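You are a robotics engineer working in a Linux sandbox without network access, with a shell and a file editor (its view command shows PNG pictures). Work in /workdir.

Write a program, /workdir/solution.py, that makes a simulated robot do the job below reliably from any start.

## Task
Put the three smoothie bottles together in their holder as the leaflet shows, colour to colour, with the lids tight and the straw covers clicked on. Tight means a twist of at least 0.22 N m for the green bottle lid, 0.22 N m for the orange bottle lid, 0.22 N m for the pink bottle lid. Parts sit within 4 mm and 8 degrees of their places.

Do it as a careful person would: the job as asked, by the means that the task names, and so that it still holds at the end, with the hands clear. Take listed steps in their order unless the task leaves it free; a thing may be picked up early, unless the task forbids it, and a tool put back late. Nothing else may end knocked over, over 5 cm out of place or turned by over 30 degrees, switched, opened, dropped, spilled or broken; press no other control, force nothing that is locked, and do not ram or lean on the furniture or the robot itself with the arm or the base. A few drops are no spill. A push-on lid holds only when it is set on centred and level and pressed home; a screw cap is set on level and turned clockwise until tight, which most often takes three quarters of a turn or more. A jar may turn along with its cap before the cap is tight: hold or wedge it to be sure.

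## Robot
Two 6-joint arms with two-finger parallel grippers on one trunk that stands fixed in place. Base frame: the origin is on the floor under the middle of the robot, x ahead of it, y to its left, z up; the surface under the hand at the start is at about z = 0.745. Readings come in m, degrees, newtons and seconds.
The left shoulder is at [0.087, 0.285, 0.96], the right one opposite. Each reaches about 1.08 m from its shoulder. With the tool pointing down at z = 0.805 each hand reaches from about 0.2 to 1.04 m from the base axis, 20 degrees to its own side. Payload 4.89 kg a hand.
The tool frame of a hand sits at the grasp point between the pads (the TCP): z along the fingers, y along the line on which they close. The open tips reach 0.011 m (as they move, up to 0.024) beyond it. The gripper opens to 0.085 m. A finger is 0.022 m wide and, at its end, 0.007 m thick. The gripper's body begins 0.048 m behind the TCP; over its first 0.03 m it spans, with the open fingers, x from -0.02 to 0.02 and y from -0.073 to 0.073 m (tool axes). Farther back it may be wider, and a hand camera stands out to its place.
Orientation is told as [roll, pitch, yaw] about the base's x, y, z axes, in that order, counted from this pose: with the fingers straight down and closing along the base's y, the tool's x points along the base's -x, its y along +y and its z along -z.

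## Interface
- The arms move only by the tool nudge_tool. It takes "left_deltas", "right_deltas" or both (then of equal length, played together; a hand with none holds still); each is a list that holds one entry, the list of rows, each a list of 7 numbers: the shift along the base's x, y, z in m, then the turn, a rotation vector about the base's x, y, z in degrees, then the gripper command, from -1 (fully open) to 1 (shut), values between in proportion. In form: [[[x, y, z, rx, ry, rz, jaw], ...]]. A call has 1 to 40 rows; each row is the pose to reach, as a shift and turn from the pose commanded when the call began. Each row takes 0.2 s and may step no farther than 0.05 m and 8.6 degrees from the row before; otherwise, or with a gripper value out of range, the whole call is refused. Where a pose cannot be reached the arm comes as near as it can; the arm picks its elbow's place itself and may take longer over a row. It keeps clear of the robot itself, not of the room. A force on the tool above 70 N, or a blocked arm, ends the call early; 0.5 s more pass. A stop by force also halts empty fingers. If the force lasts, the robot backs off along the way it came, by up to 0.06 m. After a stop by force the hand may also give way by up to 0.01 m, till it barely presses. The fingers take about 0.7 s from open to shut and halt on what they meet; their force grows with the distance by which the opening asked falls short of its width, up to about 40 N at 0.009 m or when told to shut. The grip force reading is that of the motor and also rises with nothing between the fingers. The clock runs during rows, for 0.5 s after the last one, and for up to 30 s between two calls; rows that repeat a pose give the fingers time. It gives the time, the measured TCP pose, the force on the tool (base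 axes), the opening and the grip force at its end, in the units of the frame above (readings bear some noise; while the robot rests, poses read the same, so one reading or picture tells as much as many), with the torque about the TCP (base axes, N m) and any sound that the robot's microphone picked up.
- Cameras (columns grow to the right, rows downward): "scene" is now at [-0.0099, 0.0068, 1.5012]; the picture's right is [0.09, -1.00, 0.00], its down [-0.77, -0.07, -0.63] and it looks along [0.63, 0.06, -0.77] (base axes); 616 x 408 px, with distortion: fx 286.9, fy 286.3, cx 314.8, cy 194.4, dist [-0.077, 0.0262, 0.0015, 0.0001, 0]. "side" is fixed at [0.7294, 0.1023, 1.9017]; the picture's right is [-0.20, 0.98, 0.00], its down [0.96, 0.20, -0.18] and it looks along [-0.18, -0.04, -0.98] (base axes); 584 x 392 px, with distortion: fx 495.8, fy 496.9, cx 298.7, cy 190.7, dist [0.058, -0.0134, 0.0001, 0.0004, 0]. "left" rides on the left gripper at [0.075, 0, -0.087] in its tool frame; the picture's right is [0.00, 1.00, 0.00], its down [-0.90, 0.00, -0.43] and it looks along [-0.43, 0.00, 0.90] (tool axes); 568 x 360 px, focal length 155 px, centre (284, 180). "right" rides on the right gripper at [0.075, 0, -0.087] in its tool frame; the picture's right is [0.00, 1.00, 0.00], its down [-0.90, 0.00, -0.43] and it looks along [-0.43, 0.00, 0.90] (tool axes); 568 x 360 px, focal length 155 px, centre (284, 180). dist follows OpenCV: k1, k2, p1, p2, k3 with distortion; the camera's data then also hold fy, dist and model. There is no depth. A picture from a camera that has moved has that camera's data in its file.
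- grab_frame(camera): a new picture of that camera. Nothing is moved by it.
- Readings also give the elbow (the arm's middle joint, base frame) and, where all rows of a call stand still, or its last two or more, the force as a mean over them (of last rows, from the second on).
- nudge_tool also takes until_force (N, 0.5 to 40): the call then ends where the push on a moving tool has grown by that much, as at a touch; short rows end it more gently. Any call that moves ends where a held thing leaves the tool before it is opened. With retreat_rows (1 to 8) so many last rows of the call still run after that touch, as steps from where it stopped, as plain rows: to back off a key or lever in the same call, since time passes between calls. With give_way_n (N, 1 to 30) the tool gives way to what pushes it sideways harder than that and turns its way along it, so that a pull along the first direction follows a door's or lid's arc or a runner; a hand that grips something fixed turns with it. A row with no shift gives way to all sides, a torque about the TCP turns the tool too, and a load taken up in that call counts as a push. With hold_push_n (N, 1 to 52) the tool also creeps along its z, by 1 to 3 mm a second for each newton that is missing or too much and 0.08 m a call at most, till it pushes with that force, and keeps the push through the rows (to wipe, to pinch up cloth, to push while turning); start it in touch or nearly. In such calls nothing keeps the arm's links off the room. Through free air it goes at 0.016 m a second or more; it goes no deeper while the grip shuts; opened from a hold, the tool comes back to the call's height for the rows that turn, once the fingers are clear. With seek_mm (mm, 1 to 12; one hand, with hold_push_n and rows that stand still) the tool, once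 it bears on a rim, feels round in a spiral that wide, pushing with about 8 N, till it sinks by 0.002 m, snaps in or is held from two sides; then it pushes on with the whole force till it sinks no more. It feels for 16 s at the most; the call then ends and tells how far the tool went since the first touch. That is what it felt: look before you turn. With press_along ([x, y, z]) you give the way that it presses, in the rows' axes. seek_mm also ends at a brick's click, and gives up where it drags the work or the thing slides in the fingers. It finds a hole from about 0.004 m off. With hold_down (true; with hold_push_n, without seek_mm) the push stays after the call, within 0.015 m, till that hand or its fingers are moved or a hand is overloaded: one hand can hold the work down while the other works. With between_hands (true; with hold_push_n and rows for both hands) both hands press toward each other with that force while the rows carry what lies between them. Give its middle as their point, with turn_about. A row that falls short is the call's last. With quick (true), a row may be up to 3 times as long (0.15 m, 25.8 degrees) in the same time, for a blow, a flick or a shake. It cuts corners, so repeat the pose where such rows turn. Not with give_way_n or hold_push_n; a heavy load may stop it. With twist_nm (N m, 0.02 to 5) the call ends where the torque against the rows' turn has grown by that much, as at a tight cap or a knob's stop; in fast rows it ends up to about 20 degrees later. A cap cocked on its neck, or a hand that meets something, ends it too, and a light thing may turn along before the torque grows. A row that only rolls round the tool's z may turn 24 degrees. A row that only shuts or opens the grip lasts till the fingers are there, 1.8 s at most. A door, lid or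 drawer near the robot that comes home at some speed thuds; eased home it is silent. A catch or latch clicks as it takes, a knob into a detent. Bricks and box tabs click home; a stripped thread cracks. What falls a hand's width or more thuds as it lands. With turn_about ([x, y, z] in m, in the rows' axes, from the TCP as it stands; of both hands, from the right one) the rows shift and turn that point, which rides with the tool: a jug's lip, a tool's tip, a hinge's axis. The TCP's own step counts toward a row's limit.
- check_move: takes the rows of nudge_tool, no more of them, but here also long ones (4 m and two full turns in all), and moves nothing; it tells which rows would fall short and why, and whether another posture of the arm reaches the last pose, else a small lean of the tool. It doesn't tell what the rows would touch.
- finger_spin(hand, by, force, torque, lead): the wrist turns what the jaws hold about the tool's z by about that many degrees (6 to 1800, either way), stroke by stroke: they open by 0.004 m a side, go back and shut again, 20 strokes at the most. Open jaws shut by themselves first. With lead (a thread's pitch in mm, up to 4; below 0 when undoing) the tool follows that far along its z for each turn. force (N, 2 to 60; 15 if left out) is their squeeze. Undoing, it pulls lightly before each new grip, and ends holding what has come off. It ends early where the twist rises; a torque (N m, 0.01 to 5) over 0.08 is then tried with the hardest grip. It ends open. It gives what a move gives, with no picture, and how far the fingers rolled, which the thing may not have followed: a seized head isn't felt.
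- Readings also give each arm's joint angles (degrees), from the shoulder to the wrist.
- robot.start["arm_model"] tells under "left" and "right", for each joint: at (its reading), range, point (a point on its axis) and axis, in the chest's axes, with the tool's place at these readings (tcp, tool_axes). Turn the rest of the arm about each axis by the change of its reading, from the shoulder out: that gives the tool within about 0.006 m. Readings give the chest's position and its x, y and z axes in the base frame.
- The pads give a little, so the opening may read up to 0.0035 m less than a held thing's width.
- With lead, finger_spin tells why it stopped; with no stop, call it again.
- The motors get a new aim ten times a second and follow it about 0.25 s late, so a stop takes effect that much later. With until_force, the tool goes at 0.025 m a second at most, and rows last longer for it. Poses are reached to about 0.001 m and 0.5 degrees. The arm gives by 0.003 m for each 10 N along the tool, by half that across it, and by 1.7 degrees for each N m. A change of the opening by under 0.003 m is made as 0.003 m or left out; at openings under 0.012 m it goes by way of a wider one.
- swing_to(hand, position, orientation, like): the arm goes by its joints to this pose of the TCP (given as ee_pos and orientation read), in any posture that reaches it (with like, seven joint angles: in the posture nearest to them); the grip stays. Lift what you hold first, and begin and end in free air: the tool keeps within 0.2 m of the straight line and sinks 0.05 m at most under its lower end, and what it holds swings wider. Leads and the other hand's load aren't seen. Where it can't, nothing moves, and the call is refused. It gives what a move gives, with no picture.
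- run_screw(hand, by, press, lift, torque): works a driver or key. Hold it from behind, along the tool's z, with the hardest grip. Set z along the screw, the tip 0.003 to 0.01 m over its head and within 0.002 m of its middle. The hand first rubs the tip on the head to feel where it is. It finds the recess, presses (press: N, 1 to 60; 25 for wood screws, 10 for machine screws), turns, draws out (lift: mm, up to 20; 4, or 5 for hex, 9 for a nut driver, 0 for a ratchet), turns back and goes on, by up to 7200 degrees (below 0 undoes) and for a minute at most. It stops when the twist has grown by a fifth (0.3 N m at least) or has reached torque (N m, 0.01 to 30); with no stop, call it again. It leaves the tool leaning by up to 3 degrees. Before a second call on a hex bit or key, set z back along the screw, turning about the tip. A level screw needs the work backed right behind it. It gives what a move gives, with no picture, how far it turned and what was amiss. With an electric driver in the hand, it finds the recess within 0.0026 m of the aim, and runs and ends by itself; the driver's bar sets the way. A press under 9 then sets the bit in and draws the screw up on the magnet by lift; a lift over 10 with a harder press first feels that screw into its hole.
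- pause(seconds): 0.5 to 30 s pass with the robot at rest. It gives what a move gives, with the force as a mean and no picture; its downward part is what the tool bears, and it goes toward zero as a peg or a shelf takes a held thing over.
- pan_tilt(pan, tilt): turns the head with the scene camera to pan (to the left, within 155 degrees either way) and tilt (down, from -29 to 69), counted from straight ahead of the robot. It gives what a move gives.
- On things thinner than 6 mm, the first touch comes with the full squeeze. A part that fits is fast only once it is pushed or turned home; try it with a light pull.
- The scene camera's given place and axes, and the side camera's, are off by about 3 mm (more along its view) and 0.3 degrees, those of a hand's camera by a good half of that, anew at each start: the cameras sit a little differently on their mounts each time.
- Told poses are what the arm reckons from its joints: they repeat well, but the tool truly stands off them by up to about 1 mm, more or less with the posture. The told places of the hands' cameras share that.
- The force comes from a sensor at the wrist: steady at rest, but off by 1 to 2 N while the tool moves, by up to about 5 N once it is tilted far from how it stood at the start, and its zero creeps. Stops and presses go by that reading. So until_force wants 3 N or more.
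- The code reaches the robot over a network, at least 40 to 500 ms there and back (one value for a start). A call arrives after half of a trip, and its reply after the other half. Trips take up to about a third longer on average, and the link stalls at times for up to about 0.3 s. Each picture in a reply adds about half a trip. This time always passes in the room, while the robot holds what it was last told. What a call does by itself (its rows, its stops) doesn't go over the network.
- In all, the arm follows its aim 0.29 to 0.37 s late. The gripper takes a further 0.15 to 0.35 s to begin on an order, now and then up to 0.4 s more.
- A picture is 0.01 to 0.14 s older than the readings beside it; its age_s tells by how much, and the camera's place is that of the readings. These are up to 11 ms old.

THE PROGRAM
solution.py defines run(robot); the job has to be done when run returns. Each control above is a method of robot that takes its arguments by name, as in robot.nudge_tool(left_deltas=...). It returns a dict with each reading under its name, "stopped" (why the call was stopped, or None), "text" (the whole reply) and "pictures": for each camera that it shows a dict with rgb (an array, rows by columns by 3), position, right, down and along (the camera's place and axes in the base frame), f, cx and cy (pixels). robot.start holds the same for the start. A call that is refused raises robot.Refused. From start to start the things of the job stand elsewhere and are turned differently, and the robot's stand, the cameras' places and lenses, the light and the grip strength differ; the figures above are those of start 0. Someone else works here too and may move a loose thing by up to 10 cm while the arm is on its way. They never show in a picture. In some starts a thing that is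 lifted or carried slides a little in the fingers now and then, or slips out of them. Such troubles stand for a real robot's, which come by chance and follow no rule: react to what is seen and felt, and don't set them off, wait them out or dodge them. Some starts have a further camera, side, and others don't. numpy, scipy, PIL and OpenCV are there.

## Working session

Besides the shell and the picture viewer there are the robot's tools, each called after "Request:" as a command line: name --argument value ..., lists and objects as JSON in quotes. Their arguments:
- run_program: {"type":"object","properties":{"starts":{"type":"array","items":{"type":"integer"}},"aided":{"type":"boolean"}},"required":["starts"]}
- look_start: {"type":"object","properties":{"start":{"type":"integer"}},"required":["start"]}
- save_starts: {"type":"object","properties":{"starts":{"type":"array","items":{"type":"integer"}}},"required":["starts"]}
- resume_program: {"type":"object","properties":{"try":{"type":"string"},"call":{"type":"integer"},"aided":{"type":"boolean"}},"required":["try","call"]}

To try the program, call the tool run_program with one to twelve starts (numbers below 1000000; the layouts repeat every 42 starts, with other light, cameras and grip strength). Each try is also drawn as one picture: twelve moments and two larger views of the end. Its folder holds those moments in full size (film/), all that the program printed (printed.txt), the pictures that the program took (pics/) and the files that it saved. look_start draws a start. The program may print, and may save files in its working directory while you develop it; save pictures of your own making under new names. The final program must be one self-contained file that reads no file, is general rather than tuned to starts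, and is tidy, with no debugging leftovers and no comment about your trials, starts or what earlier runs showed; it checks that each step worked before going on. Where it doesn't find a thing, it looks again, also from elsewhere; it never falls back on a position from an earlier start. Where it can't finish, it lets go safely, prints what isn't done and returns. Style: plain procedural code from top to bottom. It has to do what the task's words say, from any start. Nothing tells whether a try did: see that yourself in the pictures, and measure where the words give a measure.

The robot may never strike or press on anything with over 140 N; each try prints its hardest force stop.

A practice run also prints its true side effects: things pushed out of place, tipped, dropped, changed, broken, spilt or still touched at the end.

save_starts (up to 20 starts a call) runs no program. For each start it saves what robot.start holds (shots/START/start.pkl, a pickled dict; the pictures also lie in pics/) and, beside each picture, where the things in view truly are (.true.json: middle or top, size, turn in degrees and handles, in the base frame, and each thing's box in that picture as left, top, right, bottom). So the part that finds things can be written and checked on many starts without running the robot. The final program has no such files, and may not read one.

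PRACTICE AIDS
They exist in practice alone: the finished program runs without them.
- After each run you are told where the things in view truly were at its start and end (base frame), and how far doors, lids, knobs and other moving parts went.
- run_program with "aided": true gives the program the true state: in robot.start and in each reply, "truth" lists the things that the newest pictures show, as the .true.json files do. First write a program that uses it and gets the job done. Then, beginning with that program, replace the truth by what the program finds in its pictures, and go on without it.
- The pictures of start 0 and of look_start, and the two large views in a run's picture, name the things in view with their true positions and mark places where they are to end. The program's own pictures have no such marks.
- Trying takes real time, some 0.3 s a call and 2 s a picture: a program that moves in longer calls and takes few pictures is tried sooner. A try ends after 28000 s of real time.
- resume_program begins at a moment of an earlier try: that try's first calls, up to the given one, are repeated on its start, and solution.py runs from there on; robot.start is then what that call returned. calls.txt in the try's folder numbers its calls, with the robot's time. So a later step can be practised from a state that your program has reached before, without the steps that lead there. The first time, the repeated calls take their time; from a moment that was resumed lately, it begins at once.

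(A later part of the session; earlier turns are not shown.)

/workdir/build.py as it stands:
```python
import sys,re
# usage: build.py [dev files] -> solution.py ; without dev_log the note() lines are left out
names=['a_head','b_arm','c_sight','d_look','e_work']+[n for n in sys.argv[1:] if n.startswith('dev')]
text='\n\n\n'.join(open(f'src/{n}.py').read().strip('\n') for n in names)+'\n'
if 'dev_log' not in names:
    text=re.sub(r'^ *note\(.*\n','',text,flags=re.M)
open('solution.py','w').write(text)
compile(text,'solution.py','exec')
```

```bash
cd /workdir && sed -n 401,800p src/e_work.py; cat src/dev_release.py src/dev_pull.py src/dev_log.py
```

```text
    note("set down", round((tool_pose(hand)[0][2] - p[2]) * 1000, 1))
    t = let_go(hand)
    t.p = rested(t).p


def holding(hand):
    return state.load[hand] and reading(hand, "opening") > 0.003


def put_away(hand):
    """Set down whatever the hand still holds, at worst right where it is, and bring the hand into free air."""
    if holding(hand):
        t, load = held_thing(hand), state.load[hand]
        leans = (0, LYING[t.kind])
        if t.kind == "straw":
            leans = leans[1:] if abs(load.R[2, 2]) < 0.9 else ()
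        rests = (resting_pose(hand, t, load, state.aim[hand], lean) for lean in leans)
        try:
            set_down(hand, *next(filter(None, rests), state.taken_from))
        except Setback:
            if holding(hand):
                feel_down(hand, 0.3)
                let_go(hand)
    if state.load[hand]:
        note("LOST", state.load[hand].kind, held_thing(hand).p.round(3))
        state.load[hand], state.lost = None, True
    if clearance(hand, single(*state.aim[hand]), state.jaw[hand]) < 0.015:
        rise(hand, 0.06)
    state.jaw[hand] = FULL_OPEN


# ---------------------------------------------------------------- fitting

# How high over the table the rim is that a part goes into or over.
ENTRY = {"bottle": 0.062, "strainer": 0.141, "lid": 0.149, "straw": 0.166, "cover": 0.189}
# How far over its seat a part may be when a light push takes it no farther.
SLACK = {"bottle": 0.018, "strainer": 0.009, "lid": 0.011, "straw": 0.025, "cover": 0.005}
# Where a part is tried, in mm along the tool's x and y, one after the other.
PECKS = [(0, 0), (1.5, 0), (-1.5, 0), (0, 1.4), (0, -1.4), (3, 0), (-3, 0), (1.5, 1.5), (-1.5, -1.5),
         (1.5, -1.5), (-1.5, 1.5), (4.5, 0), (-4.5, 0), (0, 2.8), (0, -2.8), (6.5, 0), (-6.5, 0)]
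THREAD = 550  # how far a lid turns from set on to tight
PITCH = 0.004
TIGHT = 0.35  # N m
PUSH = 20  # N on a lid while it is turned
GIVE = 0.0005  # how far the arm is strained for each newton of push


def aim(hand, colour):
    """Look at the seat from straight above. Gives its middle and the turn for the held part."""
    load = state.load[hand]
    for _ in range(3):
        R = seat_turn(hand, load, colour)
        if R is None:
            raise Setback(f"the {hand} hand has no room at the {colour} pocket")
        face = seated(top_face(colour), colour)
        tool = frame(-UP, R @ load.R[1])
        travel(hand, *overhead_pose(hand, at_height(face.p, TABLE_Z + ENTRY[load.kind]), tool))
        view = take_view(hand)
        check_load(hand, view)
        if follow_holder([view], False):
            fit = refine(seated(face.kind, colour), [view], (0.002, 0.002, 0), (0, 0, face.kind == "pocket"))
            note("aim", load.kind, fit.p.round(4), round(fit.share, 2), ((fit.p - face.p) * 1000).round(1), round(heading(fit.R[:, 0]) - heading(face.R[:, 0]), 1))
            if plainness(fit) > 0.7 and np.linalg.norm(fit.p - face.p) < 0.006:
                return fit.p, fit.R @ face.R.T @ R
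        spots = state.holder.p + corners((0.07,), (-0.06, 0.06), (0,))
        follow_holder([view] + [view for spot in spots for view in look_from_above(hand, spot, 0)], True)
    raise Setback(f"the seat for the {load.kind} is not to be seen")


def bring_over(hand, p, R):
    """Bring the held part's lower end to a point, and make good what the arm is off by."""
    load = state.load[hand]
    half = HEIGHT[load.kind] / 2
    go_straight(hand, *holding_pose(load, p + half * UP, R))
    for _ in range(2):
        t = held_thing(hand)
        miss = (p - t.p + half * t.R[:, 2]) * (1, 1, 0)
        if np.linalg.norm(miss) < 0.0005:
            return
        go_straight(hand, state.aim[hand][0] + 0.7 * miss)


def lower_in(hand, middle, R):
    """Lower the held part into its seat, trying round about if it meets a rim."""
    load = state.load[hand]
    margin, spread = (0.025, 2) if load.kind == "straw" else (0.006, 1)
    start = at_height(middle, TABLE_Z + ENTRY[load.kind] + margin)
    seat_z = TABLE_Z + SEAT[load.kind] + free_fall(load)
    tool = frame(-UP, R @ load.R[1])
    travel(hand, *over_seat(load, middle, R))
    if load.kind != "cover":
        check_load(hand, take_view(hand))
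    pecks = list(PECKS)
    while pecks:
        x, y = pecks.pop(0)
        bring_over(hand, start + tool @ (spread * x, y, 0) / 1000, R)
        check_grip(hand)
        depth = held_thing(hand).p[2] - seat_z
        feel_down(hand, depth + 0.004, ((0, margin + 0.005), (depth - SLACK[load.kind], 1)))
        check_grip(hand)
        over = held_thing(hand).p[2] - seat_z
        note("lowered", load.kind, (x, y), bool(state.reply["stopped"]), round(over * 1000, 1), reading(hand, "ft_force"))
        if over < SLACK[load.kind]:
            return
        if load.kind == "straw" and depth - over > margin + 0.007:  # beside the spout: the hole is the other way
            pecks = [peck for peck in pecks if peck[0] * x < 0]
        rise(hand, depth - over)
    raise Setback(f"the {load.kind} does not go in")


def press(hand, force, angles, **options):
    """Press down while the tool rolls clockwise through these angles. Gives how far it rolled."""
    axis = state.aim[hand][1][:, 2]
    before = wrist_roll(hand, *tool_pose(hand))
    send(hand, [(0, 0, 0, *(axis * a)) for a in angles], hold_push_n=force, **options)
    state.aim[hand] = tool_pose(hand)
    note("press", force, round(wrist_roll(hand, *tool_pose(hand)) - before), round(held_thing(hand).p[2], 4), reading(hand, "ft_force"), reading(hand, "ft_torque"))
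    return wrist_roll(hand, *state.aim[hand]) - before


def ease_off(hand):
    push = reading(hand, "ft_force")[2]
    if push > 4:
        rise(hand, GIVE * push)


def grip_anew(hand, middle, turned, roll):
    """Let go of a lid that has been turned so far, roll the wrist to a new angle and grip it again."""
    load = state.load[hand]
    ease_off(hand)
    set_jaws(hand, load.width + 0.010)
    rise(hand, 0.002)
    height = TABLE_Z + SEAT["lid"] + max(THREAD - turned, 0) / 360 * PITCH
    p = at_height(middle, height + GRIP["lid"][0] - GRIP["lid"][1] + tip_reach(load.width))
    now = wrist_roll(hand, *state.aim[hand])
    go_straight(hand, p, rolled_frame(hand, p, -UP, now))
    angles = np.linspace(0, np.clip(roll - now, -240, 240), 13)[1:]
    p, R = state.aim[hand]
    send(hand, [(0, 0, 0, *(R[:, 2] * a)) for a in angles])
    state.aim[hand] = p, turn(R[:, 2], angles[-1]) @ R
    set_jaws(hand, 0)
    load.p, load.R = np.array([0, 0, p[2] - height]), TOOL_DOWN
    check_grip(hand)


def tighten(hand, zero):
    """Turn the lid on in small steps. Tells whether it comes to bear the twist at a standstill."""
    for _ in range(10):
        press(hand, PUSH, (0, 0, 2, 2, 2))
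        if reading(hand, "ft_torque")[2] - zero > TIGHT:
            return True
    return False


def screw_on(hand, middle, turned):
    """Turn a lid down stroke by stroke and tighten it. The push keeps the holder from turning along."""
    zero = reading(hand, "ft_torque")[2]
    for _ in range(8):
        if wrist_roll(hand, *state.aim[hand]) > 90:
            grip_anew(hand, middle, turned, -140)
        roll = wrist_roll(hand, *state.aim[hand])
        angles = [0]
        while angles[-1] < min(230, 130 - roll):
            angles.append(angles[-1] + (4 if abs(turned + angles[-1] - THREAD) < 30 else 12))
        turned += press(hand, PUSH, angles, twist_nm=0.15)
        check_grip(hand)
        if "torque" in str(state.reply["stopped"]):
            if turned < THREAD / 2:
                press(hand, 3, np.linspace(0, max(-165 - wrist_roll(hand, *state.aim[hand]), -240), 21))
                raise Setback("the lid is cocked")
            if tighten(hand, zero):
                return
    raise Setback("the lid finds no thread")


def click_on(hand):
    """Press the cover home. Tells whether it was heard to click."""
    for force in (20, 32):
        press(hand, force, [0] * 10)
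        if state.clicked:
            break
    return state.clicked


def mark_fitted(t, colour):
    seat = seated(t.kind, colour)
    t.p, t.R, t.home = seat.p, seat.R, colour


def shows_on_seat(face, views, shift, swing):
    """Whether the views show the face of a seated part where it should be. A straw has play in its lid."""
    straw = face.kind == "straw end"
    fit = refine(face, views, shift * np.array([1, 1, not straw]), 0 if straw else swing)
    note("at seat", face.kind, len(views), ((fit.p - face.p) * 1000).round(1), round(tilt(fit), 1), round(fit.share, 2))
    plain = plainness(fit) > (1.4 if straw and len(views) == 1 else 1)
    return plain and np.linalg.norm(fit.p - face.p) < (0.007 if straw else 0.0045) and tilt(fit) < 8


def look_at_seat(hand, kind, colour):
    """Look from all round whether a part is on its seat. Gives that and the views."""
    views = views_round(hand, seated(FACE[kind], colour))
    if not views:
        raise Setback(f"the {colour} pocket can't be seen from two sides")
    follow_holder(views, True)
    return shows_on_seat(seated(FACE[kind], colour), views, 0.003, 4), views


def finish(hand, colour, middle, turned=0):
    """Fasten the held part on its seat and let go. Unless it was felt or heard to go home, look if it has."""
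    load = state.load[hand]
    try:
        if load.kind == "lid":
            screw_on(hand, middle, turned)
        if load.kind == "lid" or load.kind == "cover" and click_on(hand):
            load.home = colour
    finally:
        ease_off(hand)
        t = let_go(hand)
    face = seated(FACE[t.kind], colour)
    face.p[:2] = middle[:2]
    if not (t.home or t.kind != "cover" and shows_on_seat(face, [take_view(hand)], (0.003, 0.003, 0), 0)
            or look_at_seat(hand, t.kind, colour)[0]):
        raise Setback(f"the {t.kind} does not sit in its place")
    mark_fitted(t, colour)


def on_seat(t, colour):
    miss = t.p - seated(t.kind, colour).p
    return np.linalg.norm(miss[:2]) < 0.005 and -0.004 < miss[2] < SLACK[t.kind] and tilt(t) < 8


def next_step(t, colour):
    """Fit a part if it can be taken from above, or else bring it nearer to that."""
    for hand in HANDS if 2 * t.p[1] + state.holder.p[1] > 0 else HANDS[::-1]:
        park(other_hand(hand))
        if not study(hand, t):
            continue
        if colour and on_seat(t, colour) and t.kind not in ("lid", "cover"):
            return mark_fitted(t, colour)
        state.clicked = False
        grasp = plan_fit(hand, t, colour) if colour else None
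        if grasp and on_seat(t, colour):
            grip(hand, t, grasp)
            return finish(hand, colour, t.p, max(THREAD - (t.p[2] - TABLE_Z - SEAT["lid"]) / PITCH * 360, 0))
        if grasp:
            take(hand, t, grasp)
            middle, R = aim(hand, colour)
            lower_in(hand, middle, R)
            return finish(hand, colour, middle)
        plan = plan_shift(hand, t)
        if plan:
            take(hand, t, plan[0])
            return set_down(hand, *plan[1])
    t.put_off += 1
    neighbour = colour and in_the_way(t)
    if neighbour:
        return next_step(neighbour, None)
    raise Setback(f"there is no room to take the {t.kind}")


# ---------------------------------------------------------------- the job

def survey():
    find_holder()
    views = overview(0, 0)
    find_furniture(views)
    find_parts(views, missing())


def search_again(kind, colour):
    """Look over the table anew, from other places, and on and round the seat of the part whose turn it is."""
    count = state.searches = state.searches + 1
    doubted = state.doubted if count % 3 else ()
    views = overview((0, 70, -70)[count % 3], (0.04, -0.04)[count % 2])
    follow_holder(views, True)
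    keep_track(views, loose())
    state.lost = False
    t = seated(kind, colour)
    if (kind, t.colour) in missing():
        hand = HANDS[int(t.p[1] < 0)]
        park(other_hand(hand))
        there, close_views = look_at_seat(hand, kind, colour)
        views += close_views
        if there:
            state.things.append(t)
            t.home = None if kind in ("lid", "cover") else colour
    for search in (candidates, perched_candidates):
        find_parts(views, missing(), doubted, search)
    if not (loose(kind, colour) or t.home):
        raise Setback(f"a {kind} is not to be found")


def stuck_behind_holder(parts):
    """Whether none of these parts could be taken so far, and the one that is wanted may lie behind the holder."""
    behind = [t for t in parts if 0 < t.p[0] - state.holder.p[0] < 0.14]
    return all(t.put_off for t in parts) and (behind or not parts)


def pull_holder():
    """Slide the holder forward by its middle bottle, to see and get at what lies close behind it.

    The fingers close along the pull, so that the bottle can't swing between them and tip the holder.
    """
    hand, shift = HANDS[int(state.holder.p[1] < 0)], np.array([-0.03, 0, 0])
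    park(other_hand(hand))
    handles = [t for kind in ("lid", "bottle") for t in state.things if (t.kind, t.home) == (kind, COLOURS[1])]
    for t in handles:
        grasps = side_grasps(t, (0,), (-0.005,)) if t.kind == "lid" else side_grasps(t, (0,), slim=True)
        for grasp in best_grasps(hand, t, (grasp for grasp in grasps if abs(grasp.R[0, 1]) > 0.95)):
            grip(hand, t, grasp)
            state.doubted, state.lost = [], True
            try:
                rise(hand, 0.006)
                send(hand, [(*(share * shift), 0, 0, 0) for share in (0.4, 0.8, 1.2, 1.2, 1)], until_force=15)
                state.aim[hand] = tool_pose(hand)
                note("pulled", state.aim[hand][0] - grasp.p, state.reply["stopped"], reading(hand, "ft_force"), reading(hand, "ft_torque"))
                feel_down(hand, 0.007)
            finally:
                left = let_go(hand)
            place_holder(at_height(left.p, state.holder.p[2]), state.holder.R)
            state.things = [other for other in state.things if other.home or not other.put_off]
            return


def advance(kind, colour):
    """Do the next thing that brings a part of this kind to the pocket of this colour."""
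    seat = seated(kind, colour)
    if state.lost or not loose(kind, colour):
        search_again(kind, colour)
    else:
        next_step(min(loose(kind, colour), key=lambda t: (t.put_off, np.linalg.norm(t.p - seat.p))), colour)


def attempt(step, *arguments):
    """Try a step from a clean start. Tells whether it went through."""
    try:
        for hand in HANDS:
            put_away(hand)
        step(*arguments)
        return True
    except Setback as setback:
        note("SETBACK", step.__name__, *[a for a in arguments if isinstance(a, str)], setback, "|", state.reply["stopped"])
        print(f"Setback at {state.reply['t']:.0f} s: {setback}.")
        return False


def assemble(last, trouble):
    """Fit all parts up to those of one kind, in order, turning to the pocket that has given least trouble."""
    while True:
        steps = [(kind, colour) for kind, colour in product(KINDS[:KINDS.index(last) + 1], COLOURS)
                 if not fitted(kind, colour) and all(trouble[other, colour] < 13 for other in KINDS)]
        if not steps:
            break
        step = min(steps, key=lambda step: (KINDS.index(step[0]), trouble[step] // 3))
        state.strictness = max(1 - 0.08 * trouble[step], 0.6)
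        if trouble[step] >= 3 and not state.pulled and stuck_behind_holder(loose(*step)):
            state.pulled = True
            attempt(pull_holder)
        trouble[step] += 0.4 if attempt(advance, *step) else 1
    state.strictness = 1.0


def make_room(kind):
    """Take the parts for later steps away from where they would be hemmed in."""
    for t in loose():
        if (t.kind in KINDS[KINDS.index(kind) + 1:] and t.kind != "straw" and any(t is other for other in state.things)
                and distance_to(state.holder, t.p) < 0.15 and hemmed_in(t)):
            note("hemmed in", t.kind, t.colour)
            attempt(next_step, t, None)


def run(robot):
    wake(robot)
    if not any(attempt(survey) for _ in range(2)):
        print("Nothing is done: the holder was not found.")
        return
    for hand in HANDS[::-1]:
        any(attempt(calibrate, hand) for _ in range(3))
    trouble = dict.fromkeys(product(KINDS, COLOURS), 0)
    for kind in KINDS:
        make_room(kind)
        assemble(kind, trouble)
    for hand in HANDS:
        attempt(park, hand)
    for kind in KINDS:
        for colour in COLOURS:
            if not fitted(kind, colour):
                print(f"Not done: the {kind} at the {colour} pocket.")
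_follow=follow; _R=Record(rng=None,count={})
import sys as _sys
def follow(hand,path,**k):
    load=state.load[hand]
    if _R.rng is None: _R.rng=np.random.default_rng(int(abs(state.robot.start['left_ee_pos'][1])*1e5)+SEED)
    if load and _sys._getframe(1).f_code.co_name=='travel' and _R.count.get(load.kind,0)<LIMIT[load.kind] and _R.rng.random()<CHANCE[load.kind]:
        _R.count[load.kind]=_R.count.get(load.kind,0)+1
        n=_R.rng.integers(1,len(path[0])+1) if _R.rng.random()<.6 else len(path[0])
        if _follow(hand,(path[0][:n],path[1][:n])): return True
        note('RELEASE',load.kind,held_thing(hand).p.round(3),round(tilt(held_thing(hand))))
        set_jaws(hand,load.width+.012); set_jaws(hand,0)
        return True
    return _follow(hand,path,**k)
SEED=1
LIMIT=dict(bottle=0,strainer=0,lid=0,straw=2,cover=1)
CHANCE=dict(bottle=0,strainer=0,lid=0,straw=.3,cover=.2)
_make_room=make_room
def make_room(kind):
    y=[t['centre'][1] for t in state.robot.start['truth'] if t['name']=='green smoothie bottle']
    again=any(abs(a-b)<.0015 for a in y for b in (-.12,.088,-.057,.209))
    h=int(abs(state.robot.start['right_ee_pos'][1])*1e4)%4
    if not again and h<3 and kind==('strainer','straw','cover')[h]:
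        note('FORCED PULL',kind); state.pulled=True; attempt(pull_holder)
    _make_room(kind)
import pickle, time, traceback
_LOG=[]; _out=[]; _calls=[0]
def note(*a):
    _out.append('%4d %6.1f '%(_calls[0],state.reply['t'])+' '.join(map(str,a)))
class _Robot:
    def __init__(s,r): s.r=r; s.start=r.start; s.Refused=r.Refused
    def __getattr__(s,n):
        def call(**k):
            _calls[0]+=1
            r=getattr(s.r,n)(**k)
            extra=[l for l in r['text'].split('\n') if not l.startswith(('left_','right_','t:','chest','head','left joints','right joints')) and 'changed by as much' not in l] if n!='grab_frame' else []
            if extra: note('  text',extra)
            if n=='grab_frame':
                h=k['camera']; c=r['pictures'][h]
                if h in HANDS: _LOG.append(dict(call=_calls[0],tag=[f.name for f in traceback.extract_stack()[-6:-1]],hand=h,pose=tool_pose(h),opening=reading(h,'opening'),truth=r.get('truth'),load=state.load[h],shift=state.camera_shift[h].copy(),cam={k:v for k,v in c.items() if k!='rgb'},png=cv2.imencode('.png',c['rgb'])[1]))
            return r
        return call
_STATES={}; _attempt=attempt
def attempt(step,*a):
    _STATES[_calls[0]]=pickle.dumps({k:v for k,v in vars(state).items() if k not in('robot','reply')})
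    note('>',step.__name__,*[x for x in a if isinstance(x,str)])
    return _attempt(step,*a)
_run=run
def run(robot):
    try: _run(_Robot(robot))
    except Exception: _out.append(traceback.format_exc())
    finally:
        open('log.txt','w').write('\n'.join(_out)+'\n')
        pickle.dump((_LOG,state.things),open('views.pkl','wb'))
        pickle.dump(_STATES,open('states.pkl','wb'))
        print('fitted',sum(bool(t.home) for t in state.things),'setbacks',sum('SETBACK' in l for l in _out),'CRASH' if 'Traceback' in _out[-1] else '','cpu %d'%time.process_time())
```

```bash
cd /workdir && grep -h "lowered straw" runs/02[2-6]*/log.txt runs/01[78]*/log.txt | awk '{print $5,$6,$7,int($8/5)*5}' | sort | uniq -c | sort -k1nr | head -40; grep -c "" solution.py; grep -n "dev\|note(" solution.py | head -3
```

```text
    205 (0, 0) True 0
      9 (0, 0) False 0
      3 (0, 0) True 110
      2 (-1.5, 0) True 110
      2 (-1.5, 1.5) True 105
      2 (0, -2.8) True 105
      2 (0, 2.8) True 105
      1 (-1.5, -1.5) True 100
      1 (-1.5, -1.5) True 105
      1 (-1.5, -1.5) True 110
      1 (-1.5, -1.5) True 115
      1 (-1.5, -1.5) True 145
      1 (-1.5, 0) True 115
      1 (-1.5, 0) True 120
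      1 (-1.5, 0) True 135
      1 (-1.5, 0) True 145
      1 (-1.5, 1.5) True 115
      1 (-1.5, 1.5) True 145
      1 (-1.5, 1.5) True 95
      1 (-3, 0) True 105
      1 (-3, 0) True 110
      1 (-3, 0) True 115
      1 (-3, 0) True 120
      1 (-3, 0) True 145
      1 (-4.5, 0) True 105
      1 (-4.5, 0) True 115
      1 (-4.5, 0) True 120
      1 (-4.5, 0) True 145
      1 (-4.5, 0) True 95
      1 (-6.5, 0) True 0
      1 (-6.5, 0) True 105
      1 (-6.5, 0) True 115
      1 (-6.5, 0) True 120
      1 (0, -1.4) True 105
      1 (0, -1.4) True 110
      1 (0, -1.4) True 115
      1 (0, -1.4) True 120
      1 (0, -1.4) True 145
      1 (0, -2.8) True 10
      1 (0, -2.8) True 115
1970
991:            note("found", fit.kind, fit.colour, fit.p.round(3), round(tilt(fit)), round(fit.share, 2), search.__name__)
1006:                note("gone", t.kind, t.colour, t.p.round(3), round(fit.share, 2))
1027:    note("holder", ((fit.p - holder.p) * 1000).round(1), round(heading(fit.R[:, 0]), 1), round(fit.share, 2))
```

```bash
cd /workdir && grep -l "lowered straw (-1.5, 0)\|lowered straw (1.5, 0)" runs/*/log.txt | while read f; do echo $f; grep "lowered straw" $f | cut -c1-100 | head -24 | awk '{printf "%s%s:%s  ", $5,$6,$8} END {print ""}'; done
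```

```text
runs/012_start18/log.txt
(0,0):2.5  (0,0):2.6  (0,0):144.5  (1.5,0):144.3  (-1.5,0):144.5  (0,1.4):144.3  (0,-1.4):2.8  
runs/023_start122/log.txt
(0,0):-0.1  (0,0):-3.9  (0,0):118.6  (1.5,0):118.5  (-1.5,0):118.5  (0,1.4):118.4  (0,-1.4):118.4  (3,0):118.3  (-3,0):118.1  (1.5,1.5):117.9  (-1.5,-1.5):118.1  (1.5,-1.5):117.7  (-1.5,1.5):117.9  (4.5,0):117.7  (-4.5,0):117.8  (0,2.8):117.6  (0,-2.8):117.5  (6.5,0):117.1  (-6.5,0):117.5  (0,0):-0.7  
runs/025_start139/log.txt
(0,0):0.3  (0,0):-0.7  (0,0):121.0  (1.5,0):120.8  (-1.5,0):121.0  (0,1.4):120.9  (0,-1.4):120.9  (3,0):120.4  (-3,0):108.8  (1.5,1.5):120.8  (-1.5,-1.5):108.5  (1.5,-1.5):120.4  (-1.5,1.5):108.6  (4.5,0):120.4  (-4.5,0):108.6  (0,2.8):108.6  (0,-2.8):108.2  (6.5,0):120.1  (-6.5,0):108.3  
runs/025_start141/log.txt
(0,0):-0.9  (0,0):111.2  (1.5,0):-3.9  
runs/025_start142/log.txt
(0,0):-0.4  (0,0):137.9  (1.5,0):137.7  (-1.5,0):137.9  (0,1.4):-3.5  (0,0):0.1  
runs/025_start143/log.txt
(0,0):-0.1  (0,0):-0.1  (0,0):110.2  (1.5,0):109.8  (-1.5,0):110.0  (0,1.4):109.7  (0,-1.4):109.6  (3,0):109.5  (-3,0):121.7  (1.5,1.5):109.7  (-1.5,-1.5):110.1  (1.5,-1.5):109.5  (-1.5,1.5):109.4  (4.5,0):109.5  (-4.5,0):121.5  (0,2.8):109.3  (0,-2.8):109.3  (6.5,0):109.3  (-6.5,0):121.2  (0,0):-3.9  
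runs/026_start145/log.txt
(0,0):0.3  (0,0):-0.4  (0,0):113.3  (1.5,0):113.2  (-1.5,0):113.1  (0,1.4):113.0  (0,-1.4):113.0  (3,0):101.0  (-3,0):112.9  (1.5,1.5):100.9  (-1.5,-1.5):100.1  (1.5,-1.5):100.0  (-1.5,1.5):99.3  (4.5,0):99.0  (-4.5,0):98.4  (0,2.8):97.1  (0,-2.8):13.2  
runs/026_start151/log.txt
(0,0):-0.4  (0,0):148.8  (1.5,0):148.9  (-1.5,0):148.9  (0,1.4):148.8  (0,-1.4):148.8  (3,0):148.6  (-3,0):148.7  (1.5,1.5):148.8  (-1.5,-1.5):148.6  (1.5,-1.5):148.7  (-1.5,1.5):148.6  (4.5,0):136.8  (-4.5,0):148.7  (0,2.8):148.9  (0,-2.8):148.8  (6.5,0):136.8  (-6.5,0):4.4  (0,0):0.8  
```

```bash
cd /workdir && python build.py dev_release dev_pull dev_log && python -c "import ast;ast.parse(open('solution.py').read())" && cp -r src src_027
```

```text
(no output)
```

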